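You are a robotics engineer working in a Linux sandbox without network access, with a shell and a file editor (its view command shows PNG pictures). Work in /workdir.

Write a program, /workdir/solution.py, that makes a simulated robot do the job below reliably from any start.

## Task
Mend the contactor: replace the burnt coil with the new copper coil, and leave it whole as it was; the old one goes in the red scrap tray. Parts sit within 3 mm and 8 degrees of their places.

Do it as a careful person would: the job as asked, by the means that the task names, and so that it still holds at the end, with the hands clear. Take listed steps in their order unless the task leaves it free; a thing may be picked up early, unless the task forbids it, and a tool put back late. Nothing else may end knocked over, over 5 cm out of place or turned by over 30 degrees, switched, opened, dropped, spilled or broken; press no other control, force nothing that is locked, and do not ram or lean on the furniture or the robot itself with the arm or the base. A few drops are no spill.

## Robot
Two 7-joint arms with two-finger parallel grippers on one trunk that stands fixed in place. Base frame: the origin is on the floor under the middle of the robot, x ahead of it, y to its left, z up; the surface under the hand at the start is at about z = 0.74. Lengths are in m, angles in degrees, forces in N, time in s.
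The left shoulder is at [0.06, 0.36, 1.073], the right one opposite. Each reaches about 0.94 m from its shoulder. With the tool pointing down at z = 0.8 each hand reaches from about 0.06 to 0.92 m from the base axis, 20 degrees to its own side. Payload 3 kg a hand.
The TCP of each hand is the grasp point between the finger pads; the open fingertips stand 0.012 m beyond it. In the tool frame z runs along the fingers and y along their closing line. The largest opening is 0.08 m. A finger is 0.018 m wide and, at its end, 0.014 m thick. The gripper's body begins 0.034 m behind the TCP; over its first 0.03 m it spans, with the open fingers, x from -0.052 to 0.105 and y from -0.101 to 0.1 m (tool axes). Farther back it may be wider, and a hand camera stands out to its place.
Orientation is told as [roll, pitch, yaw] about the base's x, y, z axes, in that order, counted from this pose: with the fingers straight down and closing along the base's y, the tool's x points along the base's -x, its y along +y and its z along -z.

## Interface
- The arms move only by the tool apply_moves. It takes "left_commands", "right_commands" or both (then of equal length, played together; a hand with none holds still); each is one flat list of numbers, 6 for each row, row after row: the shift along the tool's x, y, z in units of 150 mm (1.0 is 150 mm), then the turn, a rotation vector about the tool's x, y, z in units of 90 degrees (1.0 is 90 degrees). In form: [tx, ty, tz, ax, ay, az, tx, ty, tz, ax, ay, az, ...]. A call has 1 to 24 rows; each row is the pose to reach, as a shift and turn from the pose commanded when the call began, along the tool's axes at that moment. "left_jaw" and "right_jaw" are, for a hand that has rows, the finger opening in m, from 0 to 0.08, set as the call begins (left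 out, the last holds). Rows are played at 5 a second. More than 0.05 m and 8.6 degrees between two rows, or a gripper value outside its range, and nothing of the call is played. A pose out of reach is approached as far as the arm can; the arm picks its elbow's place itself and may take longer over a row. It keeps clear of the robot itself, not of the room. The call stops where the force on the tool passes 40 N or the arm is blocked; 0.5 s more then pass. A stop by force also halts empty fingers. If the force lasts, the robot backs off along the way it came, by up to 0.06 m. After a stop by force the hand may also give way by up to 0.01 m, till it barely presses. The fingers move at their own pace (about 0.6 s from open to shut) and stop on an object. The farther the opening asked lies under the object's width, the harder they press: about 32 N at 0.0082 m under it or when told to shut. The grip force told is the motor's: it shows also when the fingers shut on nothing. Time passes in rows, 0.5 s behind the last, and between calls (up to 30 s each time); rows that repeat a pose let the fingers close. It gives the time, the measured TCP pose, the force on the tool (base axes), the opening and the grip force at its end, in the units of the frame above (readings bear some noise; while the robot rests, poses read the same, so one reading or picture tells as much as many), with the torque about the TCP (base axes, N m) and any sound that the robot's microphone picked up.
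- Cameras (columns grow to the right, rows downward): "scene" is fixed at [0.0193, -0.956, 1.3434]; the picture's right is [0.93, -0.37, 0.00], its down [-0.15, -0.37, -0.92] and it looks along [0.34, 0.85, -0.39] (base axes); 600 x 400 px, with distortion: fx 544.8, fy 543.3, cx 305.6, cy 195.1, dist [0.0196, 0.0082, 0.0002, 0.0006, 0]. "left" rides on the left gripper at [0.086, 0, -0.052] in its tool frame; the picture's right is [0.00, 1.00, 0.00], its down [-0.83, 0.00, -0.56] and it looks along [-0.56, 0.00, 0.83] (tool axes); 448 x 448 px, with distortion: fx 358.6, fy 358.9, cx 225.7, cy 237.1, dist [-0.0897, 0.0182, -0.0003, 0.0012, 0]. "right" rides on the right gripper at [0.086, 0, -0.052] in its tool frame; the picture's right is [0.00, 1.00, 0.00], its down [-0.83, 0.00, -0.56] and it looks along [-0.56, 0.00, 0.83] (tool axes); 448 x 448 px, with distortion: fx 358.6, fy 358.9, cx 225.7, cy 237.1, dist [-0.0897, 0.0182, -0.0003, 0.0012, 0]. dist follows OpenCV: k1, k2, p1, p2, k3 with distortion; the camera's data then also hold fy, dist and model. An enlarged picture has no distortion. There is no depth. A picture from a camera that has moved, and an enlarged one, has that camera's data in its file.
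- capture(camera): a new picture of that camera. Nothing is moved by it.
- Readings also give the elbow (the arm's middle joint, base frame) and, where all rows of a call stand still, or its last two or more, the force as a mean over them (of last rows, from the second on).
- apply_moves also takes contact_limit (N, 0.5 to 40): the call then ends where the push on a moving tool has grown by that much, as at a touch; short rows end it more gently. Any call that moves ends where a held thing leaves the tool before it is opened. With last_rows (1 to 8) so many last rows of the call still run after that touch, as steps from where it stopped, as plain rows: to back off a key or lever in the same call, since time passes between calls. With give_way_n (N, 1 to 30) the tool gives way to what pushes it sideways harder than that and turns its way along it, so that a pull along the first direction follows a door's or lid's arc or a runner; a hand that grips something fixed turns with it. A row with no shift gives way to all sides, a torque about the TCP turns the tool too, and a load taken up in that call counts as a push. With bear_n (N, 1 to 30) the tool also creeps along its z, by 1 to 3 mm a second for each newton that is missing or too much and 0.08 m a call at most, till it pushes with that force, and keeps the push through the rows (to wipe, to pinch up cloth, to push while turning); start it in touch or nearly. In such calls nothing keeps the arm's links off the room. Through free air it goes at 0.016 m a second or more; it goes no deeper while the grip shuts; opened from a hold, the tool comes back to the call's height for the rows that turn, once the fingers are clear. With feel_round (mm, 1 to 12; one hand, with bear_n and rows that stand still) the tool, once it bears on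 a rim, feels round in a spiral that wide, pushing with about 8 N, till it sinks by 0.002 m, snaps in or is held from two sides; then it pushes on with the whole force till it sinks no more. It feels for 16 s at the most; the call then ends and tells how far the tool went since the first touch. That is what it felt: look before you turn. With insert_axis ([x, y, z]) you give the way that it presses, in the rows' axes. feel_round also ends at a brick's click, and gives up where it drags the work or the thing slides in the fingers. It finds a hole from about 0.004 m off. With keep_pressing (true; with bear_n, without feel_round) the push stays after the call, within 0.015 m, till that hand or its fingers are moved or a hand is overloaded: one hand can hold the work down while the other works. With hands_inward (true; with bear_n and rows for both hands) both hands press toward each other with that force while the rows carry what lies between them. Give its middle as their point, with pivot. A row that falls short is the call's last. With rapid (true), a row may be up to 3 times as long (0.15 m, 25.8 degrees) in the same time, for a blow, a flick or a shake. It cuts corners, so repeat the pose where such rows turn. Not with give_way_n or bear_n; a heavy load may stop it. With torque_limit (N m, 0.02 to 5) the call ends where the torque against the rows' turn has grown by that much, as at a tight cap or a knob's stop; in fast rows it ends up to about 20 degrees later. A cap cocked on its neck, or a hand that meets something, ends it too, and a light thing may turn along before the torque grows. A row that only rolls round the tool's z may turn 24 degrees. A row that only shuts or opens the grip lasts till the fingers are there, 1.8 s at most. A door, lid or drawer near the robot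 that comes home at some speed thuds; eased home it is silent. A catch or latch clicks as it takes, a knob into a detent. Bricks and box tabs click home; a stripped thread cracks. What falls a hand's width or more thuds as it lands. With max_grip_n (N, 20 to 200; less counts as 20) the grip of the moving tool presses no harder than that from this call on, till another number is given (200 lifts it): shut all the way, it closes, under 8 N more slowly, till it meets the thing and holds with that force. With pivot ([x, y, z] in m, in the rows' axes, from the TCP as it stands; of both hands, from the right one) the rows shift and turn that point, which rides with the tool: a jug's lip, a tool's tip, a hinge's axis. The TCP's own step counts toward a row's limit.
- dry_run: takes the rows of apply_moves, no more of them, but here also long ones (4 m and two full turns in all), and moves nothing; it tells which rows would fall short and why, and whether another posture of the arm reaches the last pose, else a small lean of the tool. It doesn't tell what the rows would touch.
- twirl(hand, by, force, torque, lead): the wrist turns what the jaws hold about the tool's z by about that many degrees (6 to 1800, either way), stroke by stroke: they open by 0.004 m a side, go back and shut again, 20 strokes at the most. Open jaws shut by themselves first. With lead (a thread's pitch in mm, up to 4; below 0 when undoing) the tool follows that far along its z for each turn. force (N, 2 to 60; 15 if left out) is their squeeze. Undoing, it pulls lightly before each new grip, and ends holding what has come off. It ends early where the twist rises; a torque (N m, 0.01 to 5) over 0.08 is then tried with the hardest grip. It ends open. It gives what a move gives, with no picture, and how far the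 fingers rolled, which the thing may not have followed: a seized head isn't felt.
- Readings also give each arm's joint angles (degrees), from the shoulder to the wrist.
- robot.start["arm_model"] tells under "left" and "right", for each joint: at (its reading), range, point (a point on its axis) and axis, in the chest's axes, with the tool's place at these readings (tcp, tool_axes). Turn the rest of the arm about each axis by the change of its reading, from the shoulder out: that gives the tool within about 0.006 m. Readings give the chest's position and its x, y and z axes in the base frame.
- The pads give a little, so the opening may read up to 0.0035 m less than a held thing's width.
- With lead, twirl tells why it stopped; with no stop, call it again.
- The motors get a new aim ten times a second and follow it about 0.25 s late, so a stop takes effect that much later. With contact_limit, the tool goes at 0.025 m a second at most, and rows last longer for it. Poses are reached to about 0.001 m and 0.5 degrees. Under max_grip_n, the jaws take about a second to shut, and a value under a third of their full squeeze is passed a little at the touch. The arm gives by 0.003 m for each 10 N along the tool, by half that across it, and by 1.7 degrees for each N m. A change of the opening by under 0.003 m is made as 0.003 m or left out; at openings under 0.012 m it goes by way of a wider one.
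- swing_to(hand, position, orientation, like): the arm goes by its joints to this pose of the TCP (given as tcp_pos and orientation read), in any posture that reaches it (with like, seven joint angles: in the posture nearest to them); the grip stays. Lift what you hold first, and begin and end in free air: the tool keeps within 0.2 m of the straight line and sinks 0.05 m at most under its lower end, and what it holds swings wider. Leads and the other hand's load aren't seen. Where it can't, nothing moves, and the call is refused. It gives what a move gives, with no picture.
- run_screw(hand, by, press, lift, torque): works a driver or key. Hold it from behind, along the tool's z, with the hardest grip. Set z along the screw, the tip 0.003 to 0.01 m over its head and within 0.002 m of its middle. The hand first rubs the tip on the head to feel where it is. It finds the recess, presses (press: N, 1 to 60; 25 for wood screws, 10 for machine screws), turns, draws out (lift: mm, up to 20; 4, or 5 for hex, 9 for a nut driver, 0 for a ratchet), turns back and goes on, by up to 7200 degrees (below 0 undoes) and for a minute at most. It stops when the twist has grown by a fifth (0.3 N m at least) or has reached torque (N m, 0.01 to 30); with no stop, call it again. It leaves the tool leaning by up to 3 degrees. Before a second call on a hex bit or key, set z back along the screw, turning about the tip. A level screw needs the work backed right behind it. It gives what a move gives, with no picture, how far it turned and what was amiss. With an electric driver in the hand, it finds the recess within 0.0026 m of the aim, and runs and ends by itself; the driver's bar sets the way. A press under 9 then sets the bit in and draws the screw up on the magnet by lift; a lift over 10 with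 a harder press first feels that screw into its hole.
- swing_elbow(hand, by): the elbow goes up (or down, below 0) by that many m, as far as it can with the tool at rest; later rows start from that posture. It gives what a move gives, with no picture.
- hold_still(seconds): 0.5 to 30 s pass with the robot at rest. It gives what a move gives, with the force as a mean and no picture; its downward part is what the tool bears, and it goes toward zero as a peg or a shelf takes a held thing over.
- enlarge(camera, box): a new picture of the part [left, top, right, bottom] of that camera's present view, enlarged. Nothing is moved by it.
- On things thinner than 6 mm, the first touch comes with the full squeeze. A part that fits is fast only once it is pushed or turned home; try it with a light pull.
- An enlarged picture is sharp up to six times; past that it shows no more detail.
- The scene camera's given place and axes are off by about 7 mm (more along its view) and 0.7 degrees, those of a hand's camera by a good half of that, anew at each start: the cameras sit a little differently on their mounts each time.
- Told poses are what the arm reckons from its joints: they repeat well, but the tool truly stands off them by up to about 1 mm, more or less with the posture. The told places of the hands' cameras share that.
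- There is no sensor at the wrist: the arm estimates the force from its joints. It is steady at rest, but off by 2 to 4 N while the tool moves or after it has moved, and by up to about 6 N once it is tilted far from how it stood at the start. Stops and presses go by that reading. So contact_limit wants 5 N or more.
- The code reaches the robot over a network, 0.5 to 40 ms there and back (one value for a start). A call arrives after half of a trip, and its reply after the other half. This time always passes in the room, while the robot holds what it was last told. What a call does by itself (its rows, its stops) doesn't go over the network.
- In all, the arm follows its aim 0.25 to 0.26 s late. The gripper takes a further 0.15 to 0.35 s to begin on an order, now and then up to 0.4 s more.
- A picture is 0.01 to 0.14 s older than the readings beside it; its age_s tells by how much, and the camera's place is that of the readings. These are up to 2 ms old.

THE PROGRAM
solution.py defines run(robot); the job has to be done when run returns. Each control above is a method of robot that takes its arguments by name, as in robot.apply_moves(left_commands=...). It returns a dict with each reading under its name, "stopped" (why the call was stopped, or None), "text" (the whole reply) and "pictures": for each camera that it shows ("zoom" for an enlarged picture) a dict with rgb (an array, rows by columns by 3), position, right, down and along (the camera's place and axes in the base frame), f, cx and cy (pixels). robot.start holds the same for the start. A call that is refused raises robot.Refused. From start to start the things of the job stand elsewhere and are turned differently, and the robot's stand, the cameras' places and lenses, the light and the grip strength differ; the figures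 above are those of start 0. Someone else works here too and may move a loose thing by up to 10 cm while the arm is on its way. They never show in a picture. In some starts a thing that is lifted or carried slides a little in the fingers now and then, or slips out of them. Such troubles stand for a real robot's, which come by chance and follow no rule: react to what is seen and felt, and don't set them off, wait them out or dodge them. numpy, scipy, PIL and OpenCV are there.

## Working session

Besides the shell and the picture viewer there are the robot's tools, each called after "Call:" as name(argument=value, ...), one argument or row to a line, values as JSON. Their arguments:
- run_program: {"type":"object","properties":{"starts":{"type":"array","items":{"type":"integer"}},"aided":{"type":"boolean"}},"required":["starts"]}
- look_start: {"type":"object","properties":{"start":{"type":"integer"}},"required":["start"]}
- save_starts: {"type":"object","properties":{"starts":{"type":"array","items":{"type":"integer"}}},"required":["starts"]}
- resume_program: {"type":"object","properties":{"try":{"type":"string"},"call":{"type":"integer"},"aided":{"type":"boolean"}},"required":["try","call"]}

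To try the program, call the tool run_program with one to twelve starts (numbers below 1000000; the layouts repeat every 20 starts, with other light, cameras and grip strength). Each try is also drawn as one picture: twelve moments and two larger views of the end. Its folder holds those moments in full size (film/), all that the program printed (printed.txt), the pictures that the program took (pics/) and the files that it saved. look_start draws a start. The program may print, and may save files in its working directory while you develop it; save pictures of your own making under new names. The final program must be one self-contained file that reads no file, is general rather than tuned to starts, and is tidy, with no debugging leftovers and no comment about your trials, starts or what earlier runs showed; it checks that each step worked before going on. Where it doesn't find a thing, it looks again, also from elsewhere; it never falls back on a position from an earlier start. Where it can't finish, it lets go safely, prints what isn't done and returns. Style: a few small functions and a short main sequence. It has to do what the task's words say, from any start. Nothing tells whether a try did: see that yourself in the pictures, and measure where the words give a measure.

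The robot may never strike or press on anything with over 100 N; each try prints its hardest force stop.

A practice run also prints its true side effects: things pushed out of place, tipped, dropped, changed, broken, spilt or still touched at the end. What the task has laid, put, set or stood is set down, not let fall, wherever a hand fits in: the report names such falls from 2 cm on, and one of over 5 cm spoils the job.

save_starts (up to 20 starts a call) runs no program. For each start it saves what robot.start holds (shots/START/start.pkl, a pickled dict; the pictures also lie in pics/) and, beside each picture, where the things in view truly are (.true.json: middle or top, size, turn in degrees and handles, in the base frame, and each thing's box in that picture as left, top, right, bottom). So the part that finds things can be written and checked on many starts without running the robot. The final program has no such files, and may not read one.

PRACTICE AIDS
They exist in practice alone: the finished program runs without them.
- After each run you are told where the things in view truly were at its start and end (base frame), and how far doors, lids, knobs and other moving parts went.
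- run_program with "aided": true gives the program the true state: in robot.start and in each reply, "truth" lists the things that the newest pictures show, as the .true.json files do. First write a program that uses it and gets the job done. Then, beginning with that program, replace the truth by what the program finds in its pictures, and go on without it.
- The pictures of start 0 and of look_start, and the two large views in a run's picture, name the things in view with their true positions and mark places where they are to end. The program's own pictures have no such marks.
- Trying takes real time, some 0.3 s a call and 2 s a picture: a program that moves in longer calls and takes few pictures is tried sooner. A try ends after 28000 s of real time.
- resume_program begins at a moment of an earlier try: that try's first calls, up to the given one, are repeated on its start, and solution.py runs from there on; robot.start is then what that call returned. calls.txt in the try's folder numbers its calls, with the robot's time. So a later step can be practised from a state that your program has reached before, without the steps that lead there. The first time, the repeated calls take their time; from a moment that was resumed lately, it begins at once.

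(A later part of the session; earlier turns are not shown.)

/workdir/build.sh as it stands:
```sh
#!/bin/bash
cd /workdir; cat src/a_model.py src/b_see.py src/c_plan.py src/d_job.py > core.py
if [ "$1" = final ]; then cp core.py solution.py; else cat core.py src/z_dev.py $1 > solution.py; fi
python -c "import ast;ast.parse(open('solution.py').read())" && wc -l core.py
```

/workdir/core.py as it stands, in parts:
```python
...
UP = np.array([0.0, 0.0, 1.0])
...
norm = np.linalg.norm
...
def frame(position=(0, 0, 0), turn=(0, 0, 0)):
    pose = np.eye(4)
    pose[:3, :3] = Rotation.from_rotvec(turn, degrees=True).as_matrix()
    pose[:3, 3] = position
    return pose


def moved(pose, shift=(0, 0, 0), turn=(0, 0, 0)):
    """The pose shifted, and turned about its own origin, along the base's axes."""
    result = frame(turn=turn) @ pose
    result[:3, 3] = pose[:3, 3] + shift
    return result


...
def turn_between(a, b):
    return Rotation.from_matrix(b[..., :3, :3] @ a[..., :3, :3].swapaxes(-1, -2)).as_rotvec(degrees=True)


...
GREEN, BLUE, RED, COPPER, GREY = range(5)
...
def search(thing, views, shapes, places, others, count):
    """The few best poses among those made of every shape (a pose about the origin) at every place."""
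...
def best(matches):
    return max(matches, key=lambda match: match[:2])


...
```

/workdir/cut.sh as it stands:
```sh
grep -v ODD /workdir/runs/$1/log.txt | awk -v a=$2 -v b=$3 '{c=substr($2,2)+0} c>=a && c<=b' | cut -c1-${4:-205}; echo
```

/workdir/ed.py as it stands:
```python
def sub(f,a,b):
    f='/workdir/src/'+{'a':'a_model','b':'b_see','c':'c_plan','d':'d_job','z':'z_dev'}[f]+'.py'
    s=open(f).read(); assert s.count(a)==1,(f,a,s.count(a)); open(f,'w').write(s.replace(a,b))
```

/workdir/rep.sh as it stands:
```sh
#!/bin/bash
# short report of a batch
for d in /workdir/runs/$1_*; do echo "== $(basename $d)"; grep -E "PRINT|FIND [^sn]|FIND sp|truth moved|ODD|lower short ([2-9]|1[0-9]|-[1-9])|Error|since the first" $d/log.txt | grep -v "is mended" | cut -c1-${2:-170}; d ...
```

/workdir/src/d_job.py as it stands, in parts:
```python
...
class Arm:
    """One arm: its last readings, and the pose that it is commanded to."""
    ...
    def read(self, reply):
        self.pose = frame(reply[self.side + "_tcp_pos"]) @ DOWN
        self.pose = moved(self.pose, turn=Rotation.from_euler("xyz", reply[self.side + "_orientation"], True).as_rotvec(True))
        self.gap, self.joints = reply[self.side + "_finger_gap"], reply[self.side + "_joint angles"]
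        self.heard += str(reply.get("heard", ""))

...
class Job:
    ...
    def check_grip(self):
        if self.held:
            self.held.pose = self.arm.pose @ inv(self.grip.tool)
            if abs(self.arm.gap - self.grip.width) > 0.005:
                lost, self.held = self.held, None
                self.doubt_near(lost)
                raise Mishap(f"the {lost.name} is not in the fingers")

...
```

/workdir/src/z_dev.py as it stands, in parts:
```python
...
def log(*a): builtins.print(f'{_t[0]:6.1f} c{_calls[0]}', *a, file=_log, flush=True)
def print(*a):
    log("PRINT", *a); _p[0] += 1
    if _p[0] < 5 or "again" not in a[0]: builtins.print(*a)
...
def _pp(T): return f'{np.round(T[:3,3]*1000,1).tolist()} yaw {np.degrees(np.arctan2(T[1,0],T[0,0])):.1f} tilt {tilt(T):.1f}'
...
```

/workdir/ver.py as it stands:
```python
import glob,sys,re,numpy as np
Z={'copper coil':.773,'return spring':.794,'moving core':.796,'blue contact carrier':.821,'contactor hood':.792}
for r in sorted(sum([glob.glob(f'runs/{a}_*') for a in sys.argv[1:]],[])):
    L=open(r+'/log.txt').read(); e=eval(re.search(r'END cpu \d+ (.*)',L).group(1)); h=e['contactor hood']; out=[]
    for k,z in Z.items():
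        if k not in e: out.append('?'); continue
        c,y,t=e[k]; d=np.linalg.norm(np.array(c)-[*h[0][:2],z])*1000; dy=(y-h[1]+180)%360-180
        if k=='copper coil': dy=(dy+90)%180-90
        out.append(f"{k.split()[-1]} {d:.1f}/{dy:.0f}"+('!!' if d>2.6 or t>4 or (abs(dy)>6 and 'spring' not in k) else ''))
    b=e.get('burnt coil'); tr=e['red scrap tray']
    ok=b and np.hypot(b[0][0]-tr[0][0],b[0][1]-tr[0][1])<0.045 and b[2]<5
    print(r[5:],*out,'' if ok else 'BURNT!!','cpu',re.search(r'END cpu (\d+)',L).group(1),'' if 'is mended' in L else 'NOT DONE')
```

```bash
cd /workdir && python ver.py 025; ./rep.sh 025 190; grep -B6 -A8 "Trying again" runs/025_start81/log.txt | cut -c1-220
```

```text
025_start71 coil 0.0/0 spring 1.0/-179 core 0.0/-180!! carrier 0.0/-180!! hood 0.0/0  cpu 36 
025_start72 coil 0.0/0 spring 0.0/0 core 0.0/0 carrier 1.0/0 hood 0.0/0  cpu 24 
025_start73 coil 0.0/0 spring 1.0/0 core 1.0/0 carrier 1.0/0 hood 0.0/0  cpu 23 
025_start74 coil 1.0/0 spring 0.0/8 core 1.0/0 carrier 0.0/0 hood 0.0/0  cpu 25 
025_start75 coil 0.0/0 spring 0.0/0 core 0.0/0 carrier 0.0/0 hood 0.0/0  cpu 25 
025_start76 coil 1.0/0 spring 1.0/0 core 1.0/0 carrier 1.0/0 hood 0.0/0  cpu 32 
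025_start77 coil 1.0/0 spring 1.0/0 core 1.4/0 carrier 1.0/0 hood 0.0/0  cpu 23 
025_start78 coil 0.0/0 spring 1.0/0 core 1.0/0 carrier 1.4/0 hood 0.0/0  cpu 24 
025_start79 coil 1.0/0 spring 1.4/2 core 1.0/0 carrier 0.0/0 hood 0.0/0  cpu 53 
025_start80 coil 1.0/0 spring 0.0/0 core 1.0/0 carrier 1.0/0 hood 0.0/0  cpu 23 
025_start81 coil 1.0/0 spring 0.0/-1 core 1.0/0 carrier 1.4/0 hood 0.0/0 BURNT!! cpu 28 
025_start82 coil 0.0/0 spring 0.0/0 core 0.0/0 carrier 1.4/0 hood 0.0/0  cpu 24 
== 025_start71
 287.9 c173 PRINT Trying again: the hood is not in the fingers.
 289.4 c174 FIND hood
 352.7 c214 FIND hood
== 025_start72
== 025_start73
 194.2 c117   lower short 13.4 xy [ 0.1 -0.2] [489.7, 78.2, 786.4] yaw 89.8 tilt 0.2 | err [-1.3, -0.8, 0.4] true yaw 90.0 tilt 0
 197.2 c121   lower short 13.7 xy [ 0.1 -0.2] [489.7, 78.3, 786.7] yaw 89.9 tilt 0.3 | err [-1.3, -0.7, 0.7] true yaw 90.0 tilt 0
== 025_start74
 202.1 c122      truth moved return spring [0.32, -0.05, 0.747] -> [0.361, -0.006, 0.747] -93.0 0
 202.1 c123 PRINT Trying again: the spring is not where it was.
 203.4 c124      truth moved return spring [0.361, -0.006, 0.747] -> [0.387, 0.023, 0.747] -88.0 0
 203.4 c124 FIND spring
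== 025_start75
== 025_start76
  47.6 c21      truth moved copper coil [0.591, 0.061, 0.754] -> [0.537, 0.045, 0.754] -29.0 0
  51.4 c23      truth moved copper coil [0.537, 0.045, 0.754] -> [0.499, 0.034, 0.754] -31.0 0
 337.7 c192   lower short 2.0 xy [ 0.1 -0.1] [490.5, 178.9, 794.0] yaw 89.9 tilt 0.3 | err [0.5, -2.1, 1.0] true yaw -90.0 tilt 1
 352.8 c203      ODD posture apply_moves [-40.5, -3.2, 61.9, 144.0, 4.7, 37.4, -72.6] [0.1231, 0.318, 1.391]
 353.9 c205      ODD posture swing_elbow [-40.5, -3.1, 61.9, 144.0, 4.6, 37.5, -72.5] [0.1241, 0.3188, 1.3911]
== 025_start77
 195.8 c116   lower short 12.7 xy [0.2 0. ] [440.8, 129.7, 785.7] yaw -89.9 tilt 0.2 | err [-0.2, -0.3, -0.3] true yaw 90.0 tilt 0
== 025_start78
== 025_start79
 113.4 c63 PRINT Trying again: the core is not in the fingers.
 114.7 c64 FIND core
 147.7 c85 FIND spring
 184.1 c107 FIND burnt coil
 228.5 c131      truth moved copper coil [0.534, 0.239, 0.754] -> [0.536, 0.319, 0.754] 84.0 0
 228.5 c132 PRINT Trying again: the new coil is not where it was.
 229.7 c133      truth moved copper coil [0.536, 0.32, 0.754] -> [0.537, 0.335, 0.754] 82.0 0
 287.6 c167   lower short 13.5 xy [-0.2  0.3] [540.1, 130.4, 786.5] yaw 90.3 tilt 0.1 | err [-0.9, 0.4, 0.5] true yaw 90.0 tilt 0
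 359.9 c217   lower short 4.4 xy [ 0.4 -0.6] [540.9, 129.4, 825.4] yaw 90.1 tilt 0.4 | err [-0.1, 0.4, 4.4] true yaw -90.0 tilt 1
 381.0 c233 PRINT Trying again: the hood is not in the fingers.
 382.5 c234 FIND hood
 394.4 c242 FIND carrier
 453.2 c279 FIND hood
== 025_start80
== 025_start81
 167.9 c97 PRINT Trying again: the burnt coil is not in the fingers.
 169.3 c98 FIND burnt coil
== 025_start82
 148.2 c84   lower short -0.4 xy [ 0.3 -0.2] [370.8, -235.3, 746.6] yaw 90.1 tilt 0.0 | err [0.8, -0.3, -0.4] true yaw -90.0 tilt 0
 153.3 c88   follow v26 spring  1 22 0.73 d [-0.3  0.2  0. ] [370.5, -235.1, 747.0] yaw 90.0 tilt 0.0 | err [0.5, -0.1, 0.0] true yaw -90.0 tilt 0
 153.3 c88 PLAN burnt coil tray -> tray cost 0.0 [462.2, -131.8, 758.1] yaw 90.0 tilt 0.0 cpu 17
 158.7 c91   follow v27 burnt coil  1 40 0.72 d [-0.1  0.1 -0. ] [490.4, 80.0, 773.0] yaw 89.8 tilt 0.1 | err [0.4, 0.0, -0.0] true yaw -90.0 tilt 0
 162.2 c94   follow v28 burnt coil  1 50 0.73 d [ 0.1 -0.4  0.1] [490.5, 79.7, 773.1] yaw 89.9 tilt 0.1 | err [0.5, -0.3, 0.1] true yaw -90.0 tilt 0
 167.9 c97      txt ['stopped in row 7 (left hand): the held thing left the tool; the commanded pose is now the measured one'] [0.4797, -0.0023, 0.7962] 0.0
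 167.9 c97 PRINT Trying again: the burnt coil is not in the fingers.
 169.3 c98 FIND burnt coil
 181.9 c105   inspect v31 [ 0.521 -0.003  0.759] 1 139 0.84 [520.7, -1.8, 761.5] yaw -130.8 tilt 89.7 | err [0.7, -0.8, 0.5] true yaw -131.0 tilt 90
 181.9 c105   found burnt coil [520.7, -1.8, 761.5] yaw -130.8 tilt 89.7 | err [0.7, -0.8, 0.5] true yaw -131.0 tilt 90
 181.9 c105 FIND scrap tray
 193.3 c112   inspect v34 [ 0.462 -0.132  0.754] 1 234 0.79 [462.4, -132.0, 754.3] yaw 108.9 tilt 0.1 | err [1.4, 0.0, -0.7] true yaw -71.0 tilt 0
 193.3 c112   found scrap tray [462.4, -132.0, 754.3] yaw -71.1 tilt 0.1 | err [1.4, 0.0, -0.7] true yaw -71.0 tilt 0
 193.3 c112 PLAN burnt coil tray -> tray cost 33.0 [462.4, -132.0, 763.7] yaw -130.7 tilt 90.0 cpu 22
 198.3 c114   follow v35 burnt coil  1 46 0.86 d [ 0.1 -0.1  0. ] [520.8, -1.9, 761.5] yaw -130.6 tilt 89.7 | err [0.8, -0.9, 0.5] true yaw -131.0 tilt 90
```

```bash
cd /workdir && grep -l "truth moved red" runs/*/log.txt | head; grep -h "truth moved" runs/01[789]*/log.txt runs/02[05]*/log.txt | awk '{print $5,$6}' | sort | uniq -c; grep -E "PLAN hood|found hood|Trying" runs/025_start71/log.txt | cut -c1-200; cat > e1.py <<'E'
from ed import sub
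sub('a','''        self.pose, self.sure = None, False

    def nearest(self, pose, last):
        """Of the poses in which it looks the same, one that lies as its rests do and is least turned from the last."""
        if self.wire and pose[2, 2] < 0:
            pose = pose @ frame(turn=(180, 0, 0))
        return min([pose, pose @ frame(turn=UP * 180)],
                   key=lambda same: (np.rint(1.5 * same[2, :2].sum()), norm(turn_between(same, last))))
''','''        self.pose, self.sure, self.reversed = None, False, False

    def found_at(self, pose):
        """Of the poses in which it looks the same, takes one that lies as its rests do, and notes if that reverses it."""
        if self.wire and pose[2, 2] < 0:
            pose = pose @ frame(turn=(180, 0, 0))
        last = np.eye(4) if self.pose is None else self.pose
        likely, other = sorted([pose, pose @ HALF_TURN], key=lambda same: norm(turn_between(same, last)))
        swap = np.rint(1.5 * likely[2, :2].sum()) > 0
        self.pose, self.sure, self.reversed = other if swap else likely, True, self.reversed != swap
''')
sub('c','''HALF_TURN = frame(turn=(0, 0, 180))
''','')
sub('a','''GREEN, BLUE, RED, COPPER, GREY = range(5)
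''','''GREEN, BLUE, RED, COPPER, GREY = range(5)
HALF_TURN = frame(turn=(0, 0, 180))
''')
sub('d','''thing.pose, thing.sure = thing.nearest(best(good).pose, np.eye(4) if last is None else last), True
                    return''','''return thing.found_at(best(good).pose)''')
sub('d','''        return moved(self.base.pose, UP * (part.seat - self.base.half[2]))
''','''        return moved(self.base.pose, UP * (part.seat - self.base.half[2]), UP * 180 * part.reversed)
''')
E
PYTHONPATH=. python e1.py && ./build.sh; grep -n "nearest(" *.py src/*.py | grep -v -E "^(core|solution)" | head
```

```text
      1 contactor hood
      9 copper coil
      7 return spring
  51.3 c24 PLAN hood bench -> bench cost 0.0 [594.8, 309.7, 780.0] yaw 90.2 tilt 0.0 cpu 12
 275.5 c165 PLAN hood seat -> seat cost 0.0 [489.8, 129.7, 792.0] yaw 90.2 tilt 0.0 cpu 23
 287.9 c173 PRINT Trying again: the hood is not in the fingers.
 298.5 c181   found hood [624.3, 254.3, 766.9] yaw -94.8 tilt 90.0 | err [-0.7, -0.7, -0.1] true yaw -95.0 tilt 90
 298.5 c181 PLAN hood seat -> bench cost 40.0 [579.8, 324.7, 766.7] yaw -94.8 tilt 90.0 cpu 27
 324.0 c197 PLAN hood seat -> bench cost 30.5 [579.8, 324.7, 780.0] yaw 77.4 tilt 0.0 cpu 29
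 365.7 c221   found hood [579.5, 324.8, 780.2] yaw 77.1 tilt 0.0 | err [-0.5, -0.2, 0.2] true yaw 77.0 tilt 0
 365.7 c221 PLAN hood seat -> seat cost 0.0 [489.8, 129.7, 792.0] yaw 90.2 tilt 0.0 cpu 34
1237 core.py
e1.py:4:    def nearest(self, pose, last):
e1.py:27:sub('d','''thing.pose, thing.sure = thing.nearest(best(good).pose, np.eye(4) if last is None else last), True
```

Call:
run_program(
  starts=[83,84,85,86,87,88,89,90,91,92,93,94],
  aided=true,
)

```text
start 83: the program ran to its end; ended at 468 s after 260 calls; force stops 0; side effects: none; picture: runs/026_start83/film.png
truly, at the start (base frame, m): copper coil middle [0.58, 0.188, 0.754], turned -12.0 degrees; blue contact carrier middle [0.49, 0.13, 0.821], turned -90.0 degrees; contactor hood middle [0.49, 0.13, 0.792], turned -90.0 degrees; red scrap tray top [0.457, -0.115, 0.744], turned -64.0 degrees; leaflet middle [0.732, 0.205, 0.873], turned -85.0 degrees; red scrap tray middle [0.457, -0.115, 0.755], turned -64.0 degrees
truly, at the end (base frame, m): copper coil middle [0.49, 0.13, 0.773], turned 90.0 degrees; blue contact carrier middle [0.49, 0.131, 0.821], turned -90.0 degrees; contactor hood middle [0.49, 0.13, 0.792], turned -90.0 degrees; burnt coil middle [0.458, -0.114, 0.758], turned -90.0 degrees; red scrap tray top [0.457, -0.115, 0.744], turned -64.0 degrees; red scrap tray middle [0.457, -0.115, 0.755], turned -64.0 degrees; leaflet middle [0.732, 0.205, 0.873], turned -85.0 degrees
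Trying again: the spring is not in the fingers.
Trying again: the new coil is not in the fingers.
The contactor is mended and the burnt coil is in the scrap tray.

start 84: the program ran to its end; ended at 410 s after 245 calls; force stops 0; side effects: none; picture: runs/026_start84/film.png
truly, at the start (base frame, m): copper coil middle [0.392, 0.095, 0.754], turned -67.0 degrees; blue contact carrier middle [0.49, 0.13, 0.821], turned -90.0 degrees; contactor hood middle [0.49, 0.13, 0.792], turned -90.0 degrees; red scrap tray top [0.486, -0.134, 0.744], turned -106.0 degrees; red scrap tray middle [0.486, -0.134, 0.755], turned -106.0 degrees; leaflet middle [0.758, 0.049, 0.873], turned -88.0 degrees
truly, at the end (base frame, m): contactor hood middle [0.49, 0.13, 0.792], turned -90.0 degrees; burnt coil middle [0.487, -0.134, 0.758], turned -90.0 degrees; red scrap tray top [0.486, -0.134, 0.744], turned -106.0 degrees; red scrap tray middle [0.486, -0.134, 0.755], turned -106.0 degrees; leaflet middle [0.758, 0.049, 0.873], turned -88.0 degrees
Trying again: the new coil is not in the fingers.
Trying again: the hood is not in the fingers.
The contactor is mended and the burnt coil is in the scrap tray.

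start 85: the program ran to its end; ended at 330 s after 192 calls; force stops 0; side effects: none; picture: runs/026_start85/film.png
truly, at the start (base frame, m): copper coil middle [0.481, 0.052, 0.754], turned -30.0 degrees; blue contact carrier middle [0.573, 0.12, 0.821], turned -45.0 degrees; contactor hood middle [0.573, 0.12, 0.792], turned -45.0 degrees; red scrap tray top [0.656, -0.113, 0.744], turned -32.0 degrees; red scrap tray middle [0.656, -0.113, 0.755], turned -32.0 degrees; leaflet middle [0.856, 0.273, 0.873], turned -27.0 degrees
truly, at the end (base frame, m): blue contact carrier middle [0.572, 0.121, 0.821], turned -45.0 degrees; contactor hood middle [0.573, 0.12, 0.792], turned -45.0 degrees; burnt coil middle [0.656, -0.111, 0.758], turned -45.0 degrees; red scrap tray top [0.656, -0.113, 0.744], turned -32.0 degrees; red scrap tray middle [0.656, -0.113, 0.755], turned -32.0 degrees; leaflet middle [0.856, 0.273, 0.873], turned -27.0 degrees
The contactor is mended and the burnt coil is in the scrap tray.

start 86: the program ran to its end; ended at 311 s after 190 calls; force stops 0; side effects: none; picture: runs/026_start86/film.png
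truly, at the start (base frame, m): copper coil middle [0.548, -0.139, 0.754], turned -49.0 degrees; blue contact carrier middle [0.49, 0.03, 0.821], turned -90.0 degrees; contactor hood middle [0.49, 0.03, 0.792], turned -90.0 degrees; red scrap tray top [0.422, -0.151, 0.744], turned -87.0 degrees; leaflet middle [0.785, -0.039, 0.873], turned -93.0 degrees; red scrap tray middle [0.422, -0.151, 0.755], turned -87.0 degrees
truly, at the end (base frame, m): blue contact carrier middle [0.491, 0.031, 0.821], turned -90.0 degrees; contactor hood middle [0.49, 0.03, 0.792], turned -90.0 degrees; burnt coil middle [0.424, -0.151, 0.758], turned -90.0 degrees; red scrap tray top [0.422, -0.151, 0.744], turned -87.0 degrees; red scrap tray middle [0.422, -0.151, 0.755], turned -87.0 degrees; leaflet middle [0.785, -0.039, 0.873], turned -93.0 degrees
The contactor is mended and the burnt coil is in the scrap tray.

start 87: the program ran to its end; ended at 306 s after 192 calls; force stops 0; side effects: none; picture: runs/026_start87/film.png
truly, at the start (base frame, m): copper coil middle [0.601, 0.072, 0.754], turned 96.0 degrees; blue contact carrier middle [0.49, 0.08, 0.821], turned -90.0 degrees; contactor hood middle [0.49, 0.08, 0.792], turned -90.0 degrees; leaflet middle [0.79, -0.049, 0.873], turned -105.0 degrees; red scrap tray middle [0.395, -0.087, 0.755], turned -87.0 degrees
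truly, at the end (base frame, m): copper coil middle [0.49, 0.08, 0.773], turned 90.0 degrees; blue contact carrier middle [0.491, 0.081, 0.821], turned -90.0 degrees; contactor hood middle [0.49, 0.08, 0.792], turned -90.0 degrees; burnt coil middle [0.396, -0.087, 0.758], turned -90.0 degrees; red scrap tray top [0.395, -0.087, 0.744], turned -87.0 degrees; red scrap tray middle [0.395, -0.087, 0.755], turned -87.0 degrees; leaflet middle [0.79, -0.049, 0.873], turned -105.0 degrees
The contactor is mended and the burnt coil is in the scrap tray.

start 88: the program ran to its end; ended at 302 s after 188 calls; force stops 0; side effects: none; picture: runs/026_start88/film.png
truly, at the start (base frame, m): copper coil middle [0.631, 0.038, 0.754], turned -80.0 degrees; blue contact carrier middle [0.54, 0.08, 0.821], turned -90.0 degrees; contactor hood middle [0.54, 0.08, 0.792], turned -90.0 degrees; red scrap tray top [0.458, -0.071, 0.744], turned -135.0 degrees; red scrap tray middle [0.458, -0.071, 0.755], turned -135.0 degrees; leaflet middle [0.84, 0.06, 0.873], turned -106.0 degrees
truly, at the end (base frame, m): copper coil middle [0.541, 0.08, 0.773], turned -90.0 degrees; blue contact carrier middle [0.541, 0.08, 0.821], turned -90.0 degrees; contactor hood middle [0.54, 0.08, 0.792], turned -90.0 degrees; burnt coil middle [0.458, -0.069, 0.758], turned -90.0 degrees; red scrap tray top [0.458, -0.071, 0.744], turned -135.0 degrees; red scrap tray middle [0.458, -0.071, 0.755], turned -135.0 degrees; leaflet middle [0.84, 0.06, 0.873], turned -106.0 degrees
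The contactor is mended and the burnt coil is in the scrap tray.

start 89: the program ran to its end; ended at 311 s after 192 calls; force stops 0; side effects: none; picture: runs/026_start89/film.png
truly, at the start (base frame, m): copper coil middle [0.462, 0.043, 0.754], turned -71.0 degrees; blue contact carrier middle [0.573, 0.12, 0.821], turned -45.0 degrees; contactor hood middle [0.573, 0.12, 0.792], turned -45.0 degrees; red scrap tray top [0.747, -0.053, 0.744], turned -54.0 degrees; leaflet middle [0.763, 0.372, 0.873], turned -61.0 degrees; red scrap tray middle [0.747, -0.053, 0.755], turned -54.0 degrees
truly, at the end (base frame, m): blue contact carrier middle [0.573, 0.121, 0.821], turned -45.0 degrees; contactor hood middle [0.573, 0.12, 0.792], turned -45.0 degrees; burnt coil middle [0.741, -0.046, 0.758], turned -45.0 degrees; red scrap tray top [0.747, -0.053, 0.744], turned -54.0 degrees; red scrap tray middle [0.747, -0.053, 0.755], turned -54.0 degrees; leaflet middle [0.763, 0.372, 0.873], turned -61.0 degrees
The contactor is mended and the burnt coil is in the scrap tray.

start 90: the program ran to its end; ended at 330 s after 201 calls; force stops 0; side effects: none; picture: runs/026_start90/film.png
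truly, at the start (base frame, m): copper coil middle [0.564, -0.164, 0.754], turned 163.0 degrees; blue contact carrier middle [0.54, 0.03, 0.821], turned -90.0 degrees; contactor hood middle [0.54, 0.03, 0.792], turned -90.0 degrees; red scrap tray top [0.455, -0.169, 0.744], turned 86.0 degrees; red scrap tray middle [0.455, -0.169, 0.755], turned 86.0 degrees; leaflet middle [0.83, -0.083, 0.873], turned -102.0 degrees
truly, at the end (base frame, m): blue contact carrier middle [0.541, 0.03, 0.821], turned -90.0 degrees; contactor hood middle [0.54, 0.03, 0.792], turned -90.0 degrees; burnt coil middle [0.455, -0.169, 0.758], turned -159.0 degrees; red scrap tray top [0.455, -0.169, 0.744], turned 86.0 degrees; red scrap tray middle [0.455, -0.169, 0.755], turned 86.0 degrees; leaflet middle [0.83, -0.083, 0.873], turned -102.0 degrees
Trying again: the burnt coil stops 21 mm over its place.
The contactor is mended and the burnt coil is in the scrap tray.

start 91: the program ran to its end; ended at 317 s after 188 calls; force stops 0; side effects: none; picture: runs/026_start91/film.png
truly, at the start (base frame, m): copper coil middle [0.383, 0.127, 0.754], turned -22.0 degrees; blue contact carrier middle [0.49, 0.13, 0.821], turned -90.0 degrees; contactor hood middle [0.49, 0.13, 0.792], turned -90.0 degrees; red scrap tray top [0.539, -0.047, 0.744], turned -148.0 degrees; red scrap tray middle [0.539, -0.047, 0.755], turned -148.0 degrees; leaflet middle [0.806, 0.177, 0.873], turned -100.0 degrees
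truly, at the end (base frame, m): blue contact carrier middle [0.491, 0.131, 0.821], turned -90.0 degrees; contactor hood middle [0.49, 0.13, 0.792], turned -90.0 degrees; burnt coil middle [0.54, -0.046, 0.758], turned -90.0 degrees; red scrap tray top [0.539, -0.047, 0.744], turned -148.0 degrees; red scrap tray middle [0.539, -0.047, 0.755], turned -148.0 degrees; leaflet middle [0.806, 0.177, 0.873], turned -100.0 degrees
The contactor is mended and the burnt coil is in the scrap tray.

start 92: the program ran to its end; ended at 345 s after 207 calls; force stops 0; side effects: none; picture: runs/026_start92/film.png
truly, at the start (base frame, m): copper coil middle [0.582, 0.014, 0.754], turned -150.0 degrees; blue contact carrier middle [0.49, 0.08, 0.821], turned -90.0 degrees; contactor hood middle [0.49, 0.08, 0.792], turned -90.0 degrees; red scrap tray top [0.459, -0.066, 0.744], turned -76.0 degrees; red scrap tray middle [0.459, -0.066, 0.755], turned -76.0 degrees; leaflet middle [0.765, 0.032, 0.873], turned -77.0 degrees
truly, at the end (base frame, m): blue contact carrier middle [0.49, 0.08, 0.821], turned -90.0 degrees; contactor hood middle [0.49, 0.08, 0.792], turned -90.0 degrees; burnt coil middle [0.46, -0.066, 0.758], turned -90.0 degrees; red scrap tray top [0.459, -0.066, 0.744], turned -76.0 degrees; red scrap tray middle [0.459, -0.066, 0.755], turned -76.0 degrees; leaflet middle [0.765, 0.032, 0.873], turned -77.0 degrees
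Trying again: the core is not in the fingers.
The contactor is mended and the burnt coil is in the scrap tray.

start 93: the program ran to its end; ended at 314 s after 190 calls; force stops 0; side effects: none; picture: runs/026_start93/film.png
truly, at the start (base frame, m): copper coil middle [0.559, 0.185, 0.754], turned 23.0 degrees; blue contact carrier middle [0.49, 0.08, 0.821], turned -90.0 degrees; contactor hood middle [0.49, 0.08, 0.792], turned -90.0 degrees; red scrap tray top [0.45, -0.101, 0.744], turned -111.0 degrees; red scrap tray middle [0.45, -0.101, 0.755], turned -111.0 degrees; leaflet middle [0.793, -0.037, 0.873], turned -69.0 degrees
truly, at the end (base frame, m): copper coil middle [0.49, 0.08, 0.773], turned 90.0 degrees; blue contact carrier middle [0.491, 0.08, 0.821], turned -90.0 degrees; contactor hood middle [0.49, 0.08, 0.792], turned -90.0 degrees; burnt coil middle [0.448, -0.1, 0.758], turned -90.0 degrees; red scrap tray top [0.45, -0.101, 0.744], turned -111.0 degrees; red scrap tray middle [0.45, -0.101, 0.755], turned -111.0 degrees; leaflet middle [0.793, -0.037, 0.873], turned -69.0 degrees
The contactor is mended and the burnt coil is in the scrap tray.

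start 94: the program ran to its end; ended at 418 s after 242 calls; force stops 0; side effects: none; picture: runs/026_start94/film.png
truly, at the start (base frame, m): copper coil middle [0.372, 0.033, 0.754], turned -166.0 degrees; blue contact carrier middle [0.44, 0.13, 0.821], turned -90.0 degrees; contactor hood middle [0.44, 0.13, 0.792], turned -90.0 degrees; red scrap tray top [0.464, -0.105, 0.744], turned 54.0 degrees; red scrap tray middle [0.464, -0.105, 0.755], turned 54.0 degrees; leaflet middle [0.764, 0.043, 0.873], turned -94.0 degrees
truly, at the end (base frame, m): blue contact carrier middle [0.44, 0.132, 0.821], turned -90.0 degrees; contactor hood middle [0.44, 0.13, 0.792], turned -90.0 degrees; burnt coil middle [0.464, -0.104, 0.758], turned -89.0 degrees; red scrap tray top [0.464, -0.105, 0.744], turned 54.0 degrees; red scrap tray middle [0.464, -0.105, 0.755], turned 54.0 degrees; leaflet middle [0.764, 0.043, 0.873], turned -94.0 degrees
Trying again: the carrier is not in the fingers.
Trying again: the carrier is not in the fingers.
The contactor is mended and the burnt coil is in the scrap tray.
```

```bash
cd /workdir; python ver.py 026; ./rep.sh 026 190 | grep -v FIND; grep -B7 -A6 "Trying again" runs/026_start90/log.txt | cut -c1-220
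```

```text
026_start83 coil 0.0/0 spring 1.0/77 core 0.0/0 carrier 1.0/0 hood 0.0/0  cpu 57 
026_start84 coil 0.0/0 spring 0.0/1 core 1.0/0 carrier 0.0/0 hood 0.0/0  cpu 33 
026_start85 coil 1.0/0 spring 1.4/-1 core 1.4/0 carrier 1.4/0 hood 0.0/0  cpu 23 
026_start86 coil 1.0/0 spring 1.0/0 core 0.0/0 carrier 1.4/0 hood 0.0/0  cpu 24 
026_start87 coil 0.0/0 spring 1.0/0 core 1.4/0 carrier 1.4/0 hood 0.0/0  cpu 23 
026_start88 coil 1.0/0 spring 1.0/0 core 0.0/0 carrier 1.0/0 hood 0.0/0  cpu 23 
026_start89 coil 0.0/0 spring 1.0/0 core 0.0/0 carrier 1.0/0 hood 0.0/0  cpu 24 
026_start90 coil 0.0/0 spring 0.0/0 core 0.0/0 carrier 1.0/0 hood 0.0/0  cpu 25 
026_start91 coil 1.0/0 spring 1.4/7 core 1.0/0 carrier 1.4/0 hood 0.0/0  cpu 23 
026_start92 coil 0.0/0 spring 0.0/-1 core 1.0/0 carrier 0.0/0 hood 0.0/0  cpu 31 
026_start93 coil 0.0/0 spring 1.0/0 core 1.0/0 carrier 1.0/0 hood 0.0/0  cpu 23 
026_start94 coil 1.0/0 spring 1.0/0 core 1.0/0 carrier 2.0/0 hood 0.0/0  cpu 55 
== 026_start83
 154.0 c80 PRINT Trying again: the spring is not in the fingers.
 236.6 c126 PRINT Trying again: the new coil is not in the fingers.
== 026_start84
 190.1 c113 PRINT Trying again: the new coil is not in the fingers.
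 255.3 c150   lower short 13.2 xy [ 0.2 -0.6] [489.7, 129.8, 786.2] yaw -90.1 tilt 0.3 | err [-0.3, 0.8, 0.2] true yaw -90.0 tilt 0
 353.6 c213 PRINT Trying again: the hood is not in the fingers.
== 026_start85
== 026_start86
== 026_start87
 287.2 c177   lower short 2.0 xy [0.3 0.2] [489.3, 79.3, 794.0] yaw 90.1 tilt 0.1 | err [-0.7, -0.7, 1.0] true yaw -90.0 tilt 0
 290.4 c181   lower short 2.0 xy [ 0.3 -0.4] [489.3, 78.6, 794.0] yaw 90.0 tilt 0.2 | err [-0.7, -1.4, 1.0] true yaw -90.0 tilt 0
== 026_start88
== 026_start89
 291.9 c177   lower short 3.4 xy [0.6 0.1] [572.9, 120.1, 795.4] yaw 134.8 tilt 0.4 | err [-0.1, 0.1, 0.4] true yaw -45.0 tilt 0
== 026_start90
 165.0 c100   lower short 21.1 xy [-0.1 -0.3] [454.7, -169.6, 779.0] yaw 89.9 tilt 0.1 | err [-0.3, -0.6, -0.0] true yaw -90.0 tilt 0
 165.0 c100 PRINT Trying again: the burnt coil stops 21 mm over its place.
== 026_start91
== 026_start92
 230.6 c143 PRINT Trying again: the core is not in the fingers.
== 026_start93
== 026_start94
  86.4 c47 PRINT Trying again: the carrier is not in the fingers.
 273.1 c149   lower short 12.8 xy [ 0.1 -0.5] [440.7, 129.8, 785.8] yaw 90.1 tilt 0.1 | err [0.7, -0.2, -0.2] true yaw -90.0 tilt 0
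 339.4 c196 PRINT Trying again: the carrier is not in the fingers.
 146.6 c88   follow v26 spring  1 24 0.76 d [ 0.1  0.  -0. ] [420.2, -30.9, 747.0] yaw 90.1 tilt 0.0 | err [-0.8, -0.9, -0.0] true yaw -90.0 tilt 0
 146.6 c88 PLAN burnt coil tray -> tray cost 0.0 [455.1, -169.6, 757.7] yaw 90.1 tilt 0.0 cpu 17
 150.7 c91   follow v27 burnt coil  1 54 0.79 d [-0.3  0.2 -0. ] [539.7, 29.7, 773.0] yaw 90.0 tilt 0.1 | err [-0.3, -0.3, -0.0] true yaw -90.0 tilt 0
 154.2 c94   follow v28 burnt coil  1 38 0.77 d [ 0.  -0.4  0.1] [539.7, 29.3, 773.1] yaw 89.9 tilt 0.1 | err [-0.3, -0.7, 0.1] true yaw -90.0 tilt 0
 162.4 c98   follow v29 burnt coil HELD 1 58 0.82 d [-0.5  0.1  0.3] [454.7, -169.8, 788.1] yaw 89.9 tilt 0.1 | err [-0.3, -0.8, 0.1] true yaw -90.0 tilt 0
 162.4 c98   follow v29 scrap tray  1 49 0.7 d [-0.3  0.2  0.3] [454.8, -169.4, 754.4] yaw 85.7 tilt 0.0 | err [-0.2, -0.4, -0.6] true yaw 86.0 tilt 0
 165.0 c100   lower short 21.1 xy [-0.1 -0.3] [454.7, -169.6, 779.0] yaw 89.9 tilt 0.1 | err [-0.3, -0.6, -0.0] true yaw -90.0 tilt 0
 165.0 c100 PRINT Trying again: the burnt coil stops 21 mm over its place.
 165.0 c100 FIND scrap tray
 178.4 c108   inspect v32 [ 0.456 -0.17   0.754] 1 167 0.73 [455.3, -169.4, 754.7] yaw 85.6 tilt 0.1 | err [0.3, -0.4, -0.3] true yaw 86.0 tilt 0
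 178.4 c108   found scrap tray [455.3, -169.4, 754.7] yaw 85.6 tilt 0.1 | err [0.3, -0.4, -0.3] true yaw 86.0 tilt 0
 178.4 c108 PLAN burnt coil tray -> tray cost 0.0 [455.3, -169.4, 758.2] yaw 20.1 tilt 0.0 cpu 19
 183.6 c110   follow v33 burnt coil HELD 1 57 0.81 d [ 0.6 -0.6  0.1] [456.1, -170.3, 788.4] yaw 20.1 tilt 0.1 | err [0.1, -0.3, 0.4] true yaw -160.0 tilt 0
 183.6 c110   follow v33 scrap tray  1 56 0.75 d [-0.2  1.1  0.2] [455.0, -168.2, 754.9] yaw 85.6 tilt 0.1 | err [0.0, 0.8, -0.1] true yaw 86.0 tilt 0
```

```bash
cd /workdir && ./cut.sh runs/026_start90 97 101 | cut -c1-330; grep -h "stopped" runs/026_start90/log.txt | cut -c1-200 | head
```

```text
grep: /workdir/runs/runs/026_start90/log.txt: No such file or directory
```

```bash
cd /workdir && grep -E "^(97|99|100|101) " runs/026_start90/moves.txt | cut -c1-330; grep -E "^(11[0-3]) " runs/026_start90/moves.txt | cut -c1-330;  grep -h "txt" runs/026_start90/log.txt | cut -c1-200 | head; python - <<'E'
import glob,re,collections
c=collections.Counter()
for f in glob.glob('/workdir/runs/02[56]*/moves.txt'):
    for l in open(f):
        if 'contact_limit' in l:
            c[re.search(r"'contact_limit': \d+",l).group(0), l.rsplit(' 1.',1)[-1].split(' ',1)[-1].strip()[:60]]+=1
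for k,v in c.most_common(8): print(k,v)
E
```

```text
97 162.4 {} 19 [-199.2, -84.7, 30.0, 0.0, -0.1, -0.0] [0.4552, -0.1699, 0.7944] [0.0, 0.1, -90.0] [-0.5, -0.5, 2.7] 0.0397 42.3 [29.0, 46.1, 26.8, 99.0, -29.1, 42.0, -19.2] 1.2389 None
99 163.4 {} 1 [0.1, 0.2, 0.0, -0.0, -0.0, -0.2] [0.4553, -0.1698, 0.7945] [0.0, 0.1, -89.9] [-0.4, -0.5, 2.5] 0.0397 41.9 [29.0, 46.1, 26.8, 99.0, -29.1, 42.0, -19.2] 1.2389 None
100 165.0 {'contact_limit': 6} 12 [0.0, -0.0, 30.6, -0.0, -0.0, -0.0] [0.4552, -0.1697, 0.7853] [0.0, 0.1, -90.0] [1.4, -0.5, -0.6] 0.0397 42.0 [29.3, 47.1, 26.2, 98.7, -29.5, 41.3, -19.0] 1.2341 stopped in row 5 (left hand): the force on the tool changed by as much as was asked; the commanded pose now lies on the row's line, as
101 165.8 {} 1 [0.0, 0.0, -9.0, 0.0, 0.0, 0.0] [0.455, -0.1697, 0.7936] [0.0, 0.1, -90.0] [-0.5, -0.3, -1.6] 0.0397 41.7 [29.0, 46.1, 26.7, 99.1, -29.0, 41.9, -19.2] 1.2389 None
111 184.7 {} 1 [-0.3, -1.9, -0.0, -0.0, 0.1, -0.1] [0.4548, -0.1678, 0.7951] [0.1, 0.0, -159.3] [-1.2, 1.5, -0.1] 0.0397 41.4 [20.3, 49.8, 36.8, 98.7, -40.0, 45.3, -82.6] 1.227 None
112 187.6 {'contact_limit': 6} 12 [-0.1, 0.0, 30.5, 0.0, 0.0, 0.1] [0.4546, -0.1689, 0.7647] [0.1, 0.0, -159.4] [0.6, -0.8, -1.3] 0.0397 42.0 [22.0, 53.1, 34.7, 97.1, -41.6, 43.3, -81.9] 1.208 None
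113 189.2 {'left_jaw': 0.0407} 3 [-0.0, 0.0, 0.0, 0.0, 0.0, 0.0] [0.4546, -0.1689, 0.7647] [0.1, 0.0, -159.4] [0.6, -0.8, -0.4] 0.0406 0.0 [22.0, 53.1, 34.7, 97.1, -41.6, 43.3, -81.9] 1.208 None
  64.4 c33      txt ['heard: pop'] [0.5392, 0.0295, 0.9281] 0.0536
 317.4 c192      txt ['heard: snap'] [0.5401, 0.0288, 0.8152] 0.0536
("'contact_limit': 7", 'None') 259
("'contact_limit': 6", 'None') 165
("'contact_limit': 6", 'stopped in row 7 (left hand): the force on the tool changed ') 29
("'contact_limit': 6", 'stopped in row 15 (left hand): the force on the tool changed') 24
("'contact_limit': 6", 'stopped in row 14 (left hand): the force on the tool changed') 16
("'contact_limit': 6", 'stopped in row 12 (left hand): the force on the tool changed') 15
("'contact_limit': 6", 'stopped in row 19 (left hand): the force on the tool changed') 10
("'contact_limit': 6", 'stopped in row 17 (left hand): the force on the tool changed') 8
```

```bash
cd /workdir && cat x_drop2.py; cat > t_slips.py <<'E'
import glob,re,numpy as np
for r in sorted(glob.glob('runs/01[789]*')+glob.glob('runs/02[56]*')):
    L=open(r+'/log.txt').read().split('\n')
    for i,l in enumerate(L):
        if 'not in the fingers' in l:
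            name=re.search(r'the (.*) is not',l).group(1)
            f=next((x for x in L[i:] if 'found '+name in x),'')
            pl=[x for x in L[:i] if 'PLAN' in x][-1]
            print(r[5:],name,pl.split('->')[1].split()[0],re.search(r'\] (\[.*?\])',L[i-1]).group(1) if 'txt' in L[i-1] else L[i-1][-50:], '->', f.split(name)[-1].split('|')[0])
E
python t_slips.py
```

```text
# ---- practice only: drop one part on purpose, upright, at a distance from the contactor
_CPU, _CALLS = 300, 420
_put = Job.put; _puts = [0]; _rng = []
def put(self, place, where):
    if not _rng:
        _rng.append(np.random.default_rng(zlib.crc32(self.robot.start['pictures']['left']['rgb'].tobytes()) + SEED))
        _rng.append(_rng[0].choice(WHICH))
    rng, k = _rng; _puts[0] += 1
    if _puts[0] - 1 == k:
        path = self.reach.line(self.arm.aim, place @ self.grip.tool)
        d = rng.uniform(*FROM)
        mid = path[abs(norm((path - self.base.pose)[:, :2, 3], axis=1) - d).argmin()].copy(); mid[2, 3] = 0.75
        self.travel(mid)
        self.go(moved(self.arm.aim, UP * rng.uniform(0, 0.015)), wait=1)
        log('PRINT DROP', self.held.name, _pp(self.held.pose), 'from base', round(norm((self.held.pose - self.base.pose)[:2, 3]) * 1000))
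        self.arm.go(jaw=self.arm.gap + 0.012, wait=6)
        self.check_grip()
    return _put(self, place, where)
Job.put = put
SEED, WHICH, FROM = 0, range(10), (0.0, 0.06)
017_start4 spring bench [0.5731, 0.2132, 0.839] ->  [548.9, 196.9, 742.8] yaw 56.9 tilt 139.0 
018_start10 hood bench [0.6122, 0.1556, 0.8464] ->  [633.8, 206.6, 780.0] yaw 107.6 tilt 0.2 
018_start11 new coil seat [0.429, 0.1287, 0.792] ->  [404.8, 131.2, 753.9] yaw -41.7 tilt 0.0 
018_start11 core seat [0.3839, -0.11, 0.7891] ->  [383.3, -110.7, 757.0] yaw 89.8 tilt 0.0 
018_start13 core bench [0.5956, -0.0251, 0.7902] ->  [576.1, -4.6, 756.9] yaw 90.0 tilt 0.0 
019_start12 spring bench [0.3696, 0.0507, 0.7663] ->  [374.1, 60.0, 747.0] yaw 54.0 tilt 0.0 
019_start19 carrier bench [0.5392, 0.13, 0.8383] ->  [539.4, 129.8, 821.1] yaw 90.1 tilt 0.0 
025_start71 hood seat [0.5471, 0.2281, 0.8867] ->  [624.3, 254.3, 766.9] yaw -94.8 tilt 90.0 
025_start79 core bench [0.5402, 0.1305, 0.8573] ->  [541.2, 129.7, 795.9] yaw 90.0 tilt 0.0 
025_start79 hood seat [0.5643, 0.2162, 0.9126] ->  [495.7, 255.3, 766.8] yaw 91.7 tilt 90.1 
025_start81 burnt coil tray [0.4797, -0.0023, 0.7962] ->  [520.7, -1.8, 761.5] yaw -130.8 tilt 89.7 
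026_start83 spring bench [0.4456, -0.0035, 0.7745] ->  [457.3, 36.8, 747.0] yaw 18.0 tilt 0.0 
026_start83 new coil seat [0.5164, 0.1476, 0.8244] ->  [553.6, 116.7, 758.2] yaw 149.9 tilt 90.0 
026_start84 new coil seat [0.4502, 0.1164, 0.8242] ->  [424.6, 107.4, 754.1] yaw -79.8 tilt 0.0 
026_start84 hood seat [0.523, 0.2193, 0.9087] ->  [519.4, 248.7, 779.9] yaw 79.3 tilt 0.1 
026_start92 core seat t 0.0 | err [0.6, 0.9, -0.0] true yaw -90.0 tilt 0 ->  [414.7, 185.0, 756.9] yaw 89.8 tilt 0.0 
026_start94 carrier bench [0.4404, 0.1304, 0.8558] ->  [440.7, 130.5, 820.9] yaw 90.1 tilt 0.0 
026_start94 carrier seat [0.5611, 0.0407, 0.7705] ->  [561.4, 40.8, 754.1] yaw 90.4 tilt 0.0 
```

```bash
cd /workdir && cat > x_drop3.py <<'E'

# ---- practice only: let parts go at random moments of their carry
_CPU, _CALLS = 400, 520
_travel = Job.travel; _play = Arm.play; _rng = []; _armed = [None]; _drops = [0]
def travel(self, goal, **o):
    if not _rng: _rng.append(np.random.default_rng(zlib.crc32(self.robot.start['pictures']['left']['rgb'].tobytes()) + SEED))
    if self.held and _drops[0] < MOST and _rng[0].random() < CHANCE: _armed[0] = self
    try: return _travel(self, goal, **o)
    finally: _armed[0] = None
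def play(self, poses, jaw=None, **o):
    j = _armed[0]
    if j and j.held and norm((poses[-1] - self.aim)[:2, 3]) > 0.03:
        _armed[0] = None; _drops[0] += 1
        k = _rng[0].integers(1, len(poses))
        _play(self, poses[:k])
        j.check_grip()
        log('PRINT DROP', j.held.name, _pp(j.held.pose), 'from base', round(norm((j.held.pose - j.base.pose)[:2, 3]) * 1000))
        _play(self, (poses[k:] + [poses[-1]] * 4)[:5], jaw=self.gap + 0.012)
        return 'dropped'
    return _play(self, poses, jaw, **o)
Job.travel = travel; Arm.play = play
SEED, CHANCE, MOST = 0, 0.3, 3
E
./build.sh x_drop3.py
```

```text
1237 core.py
```

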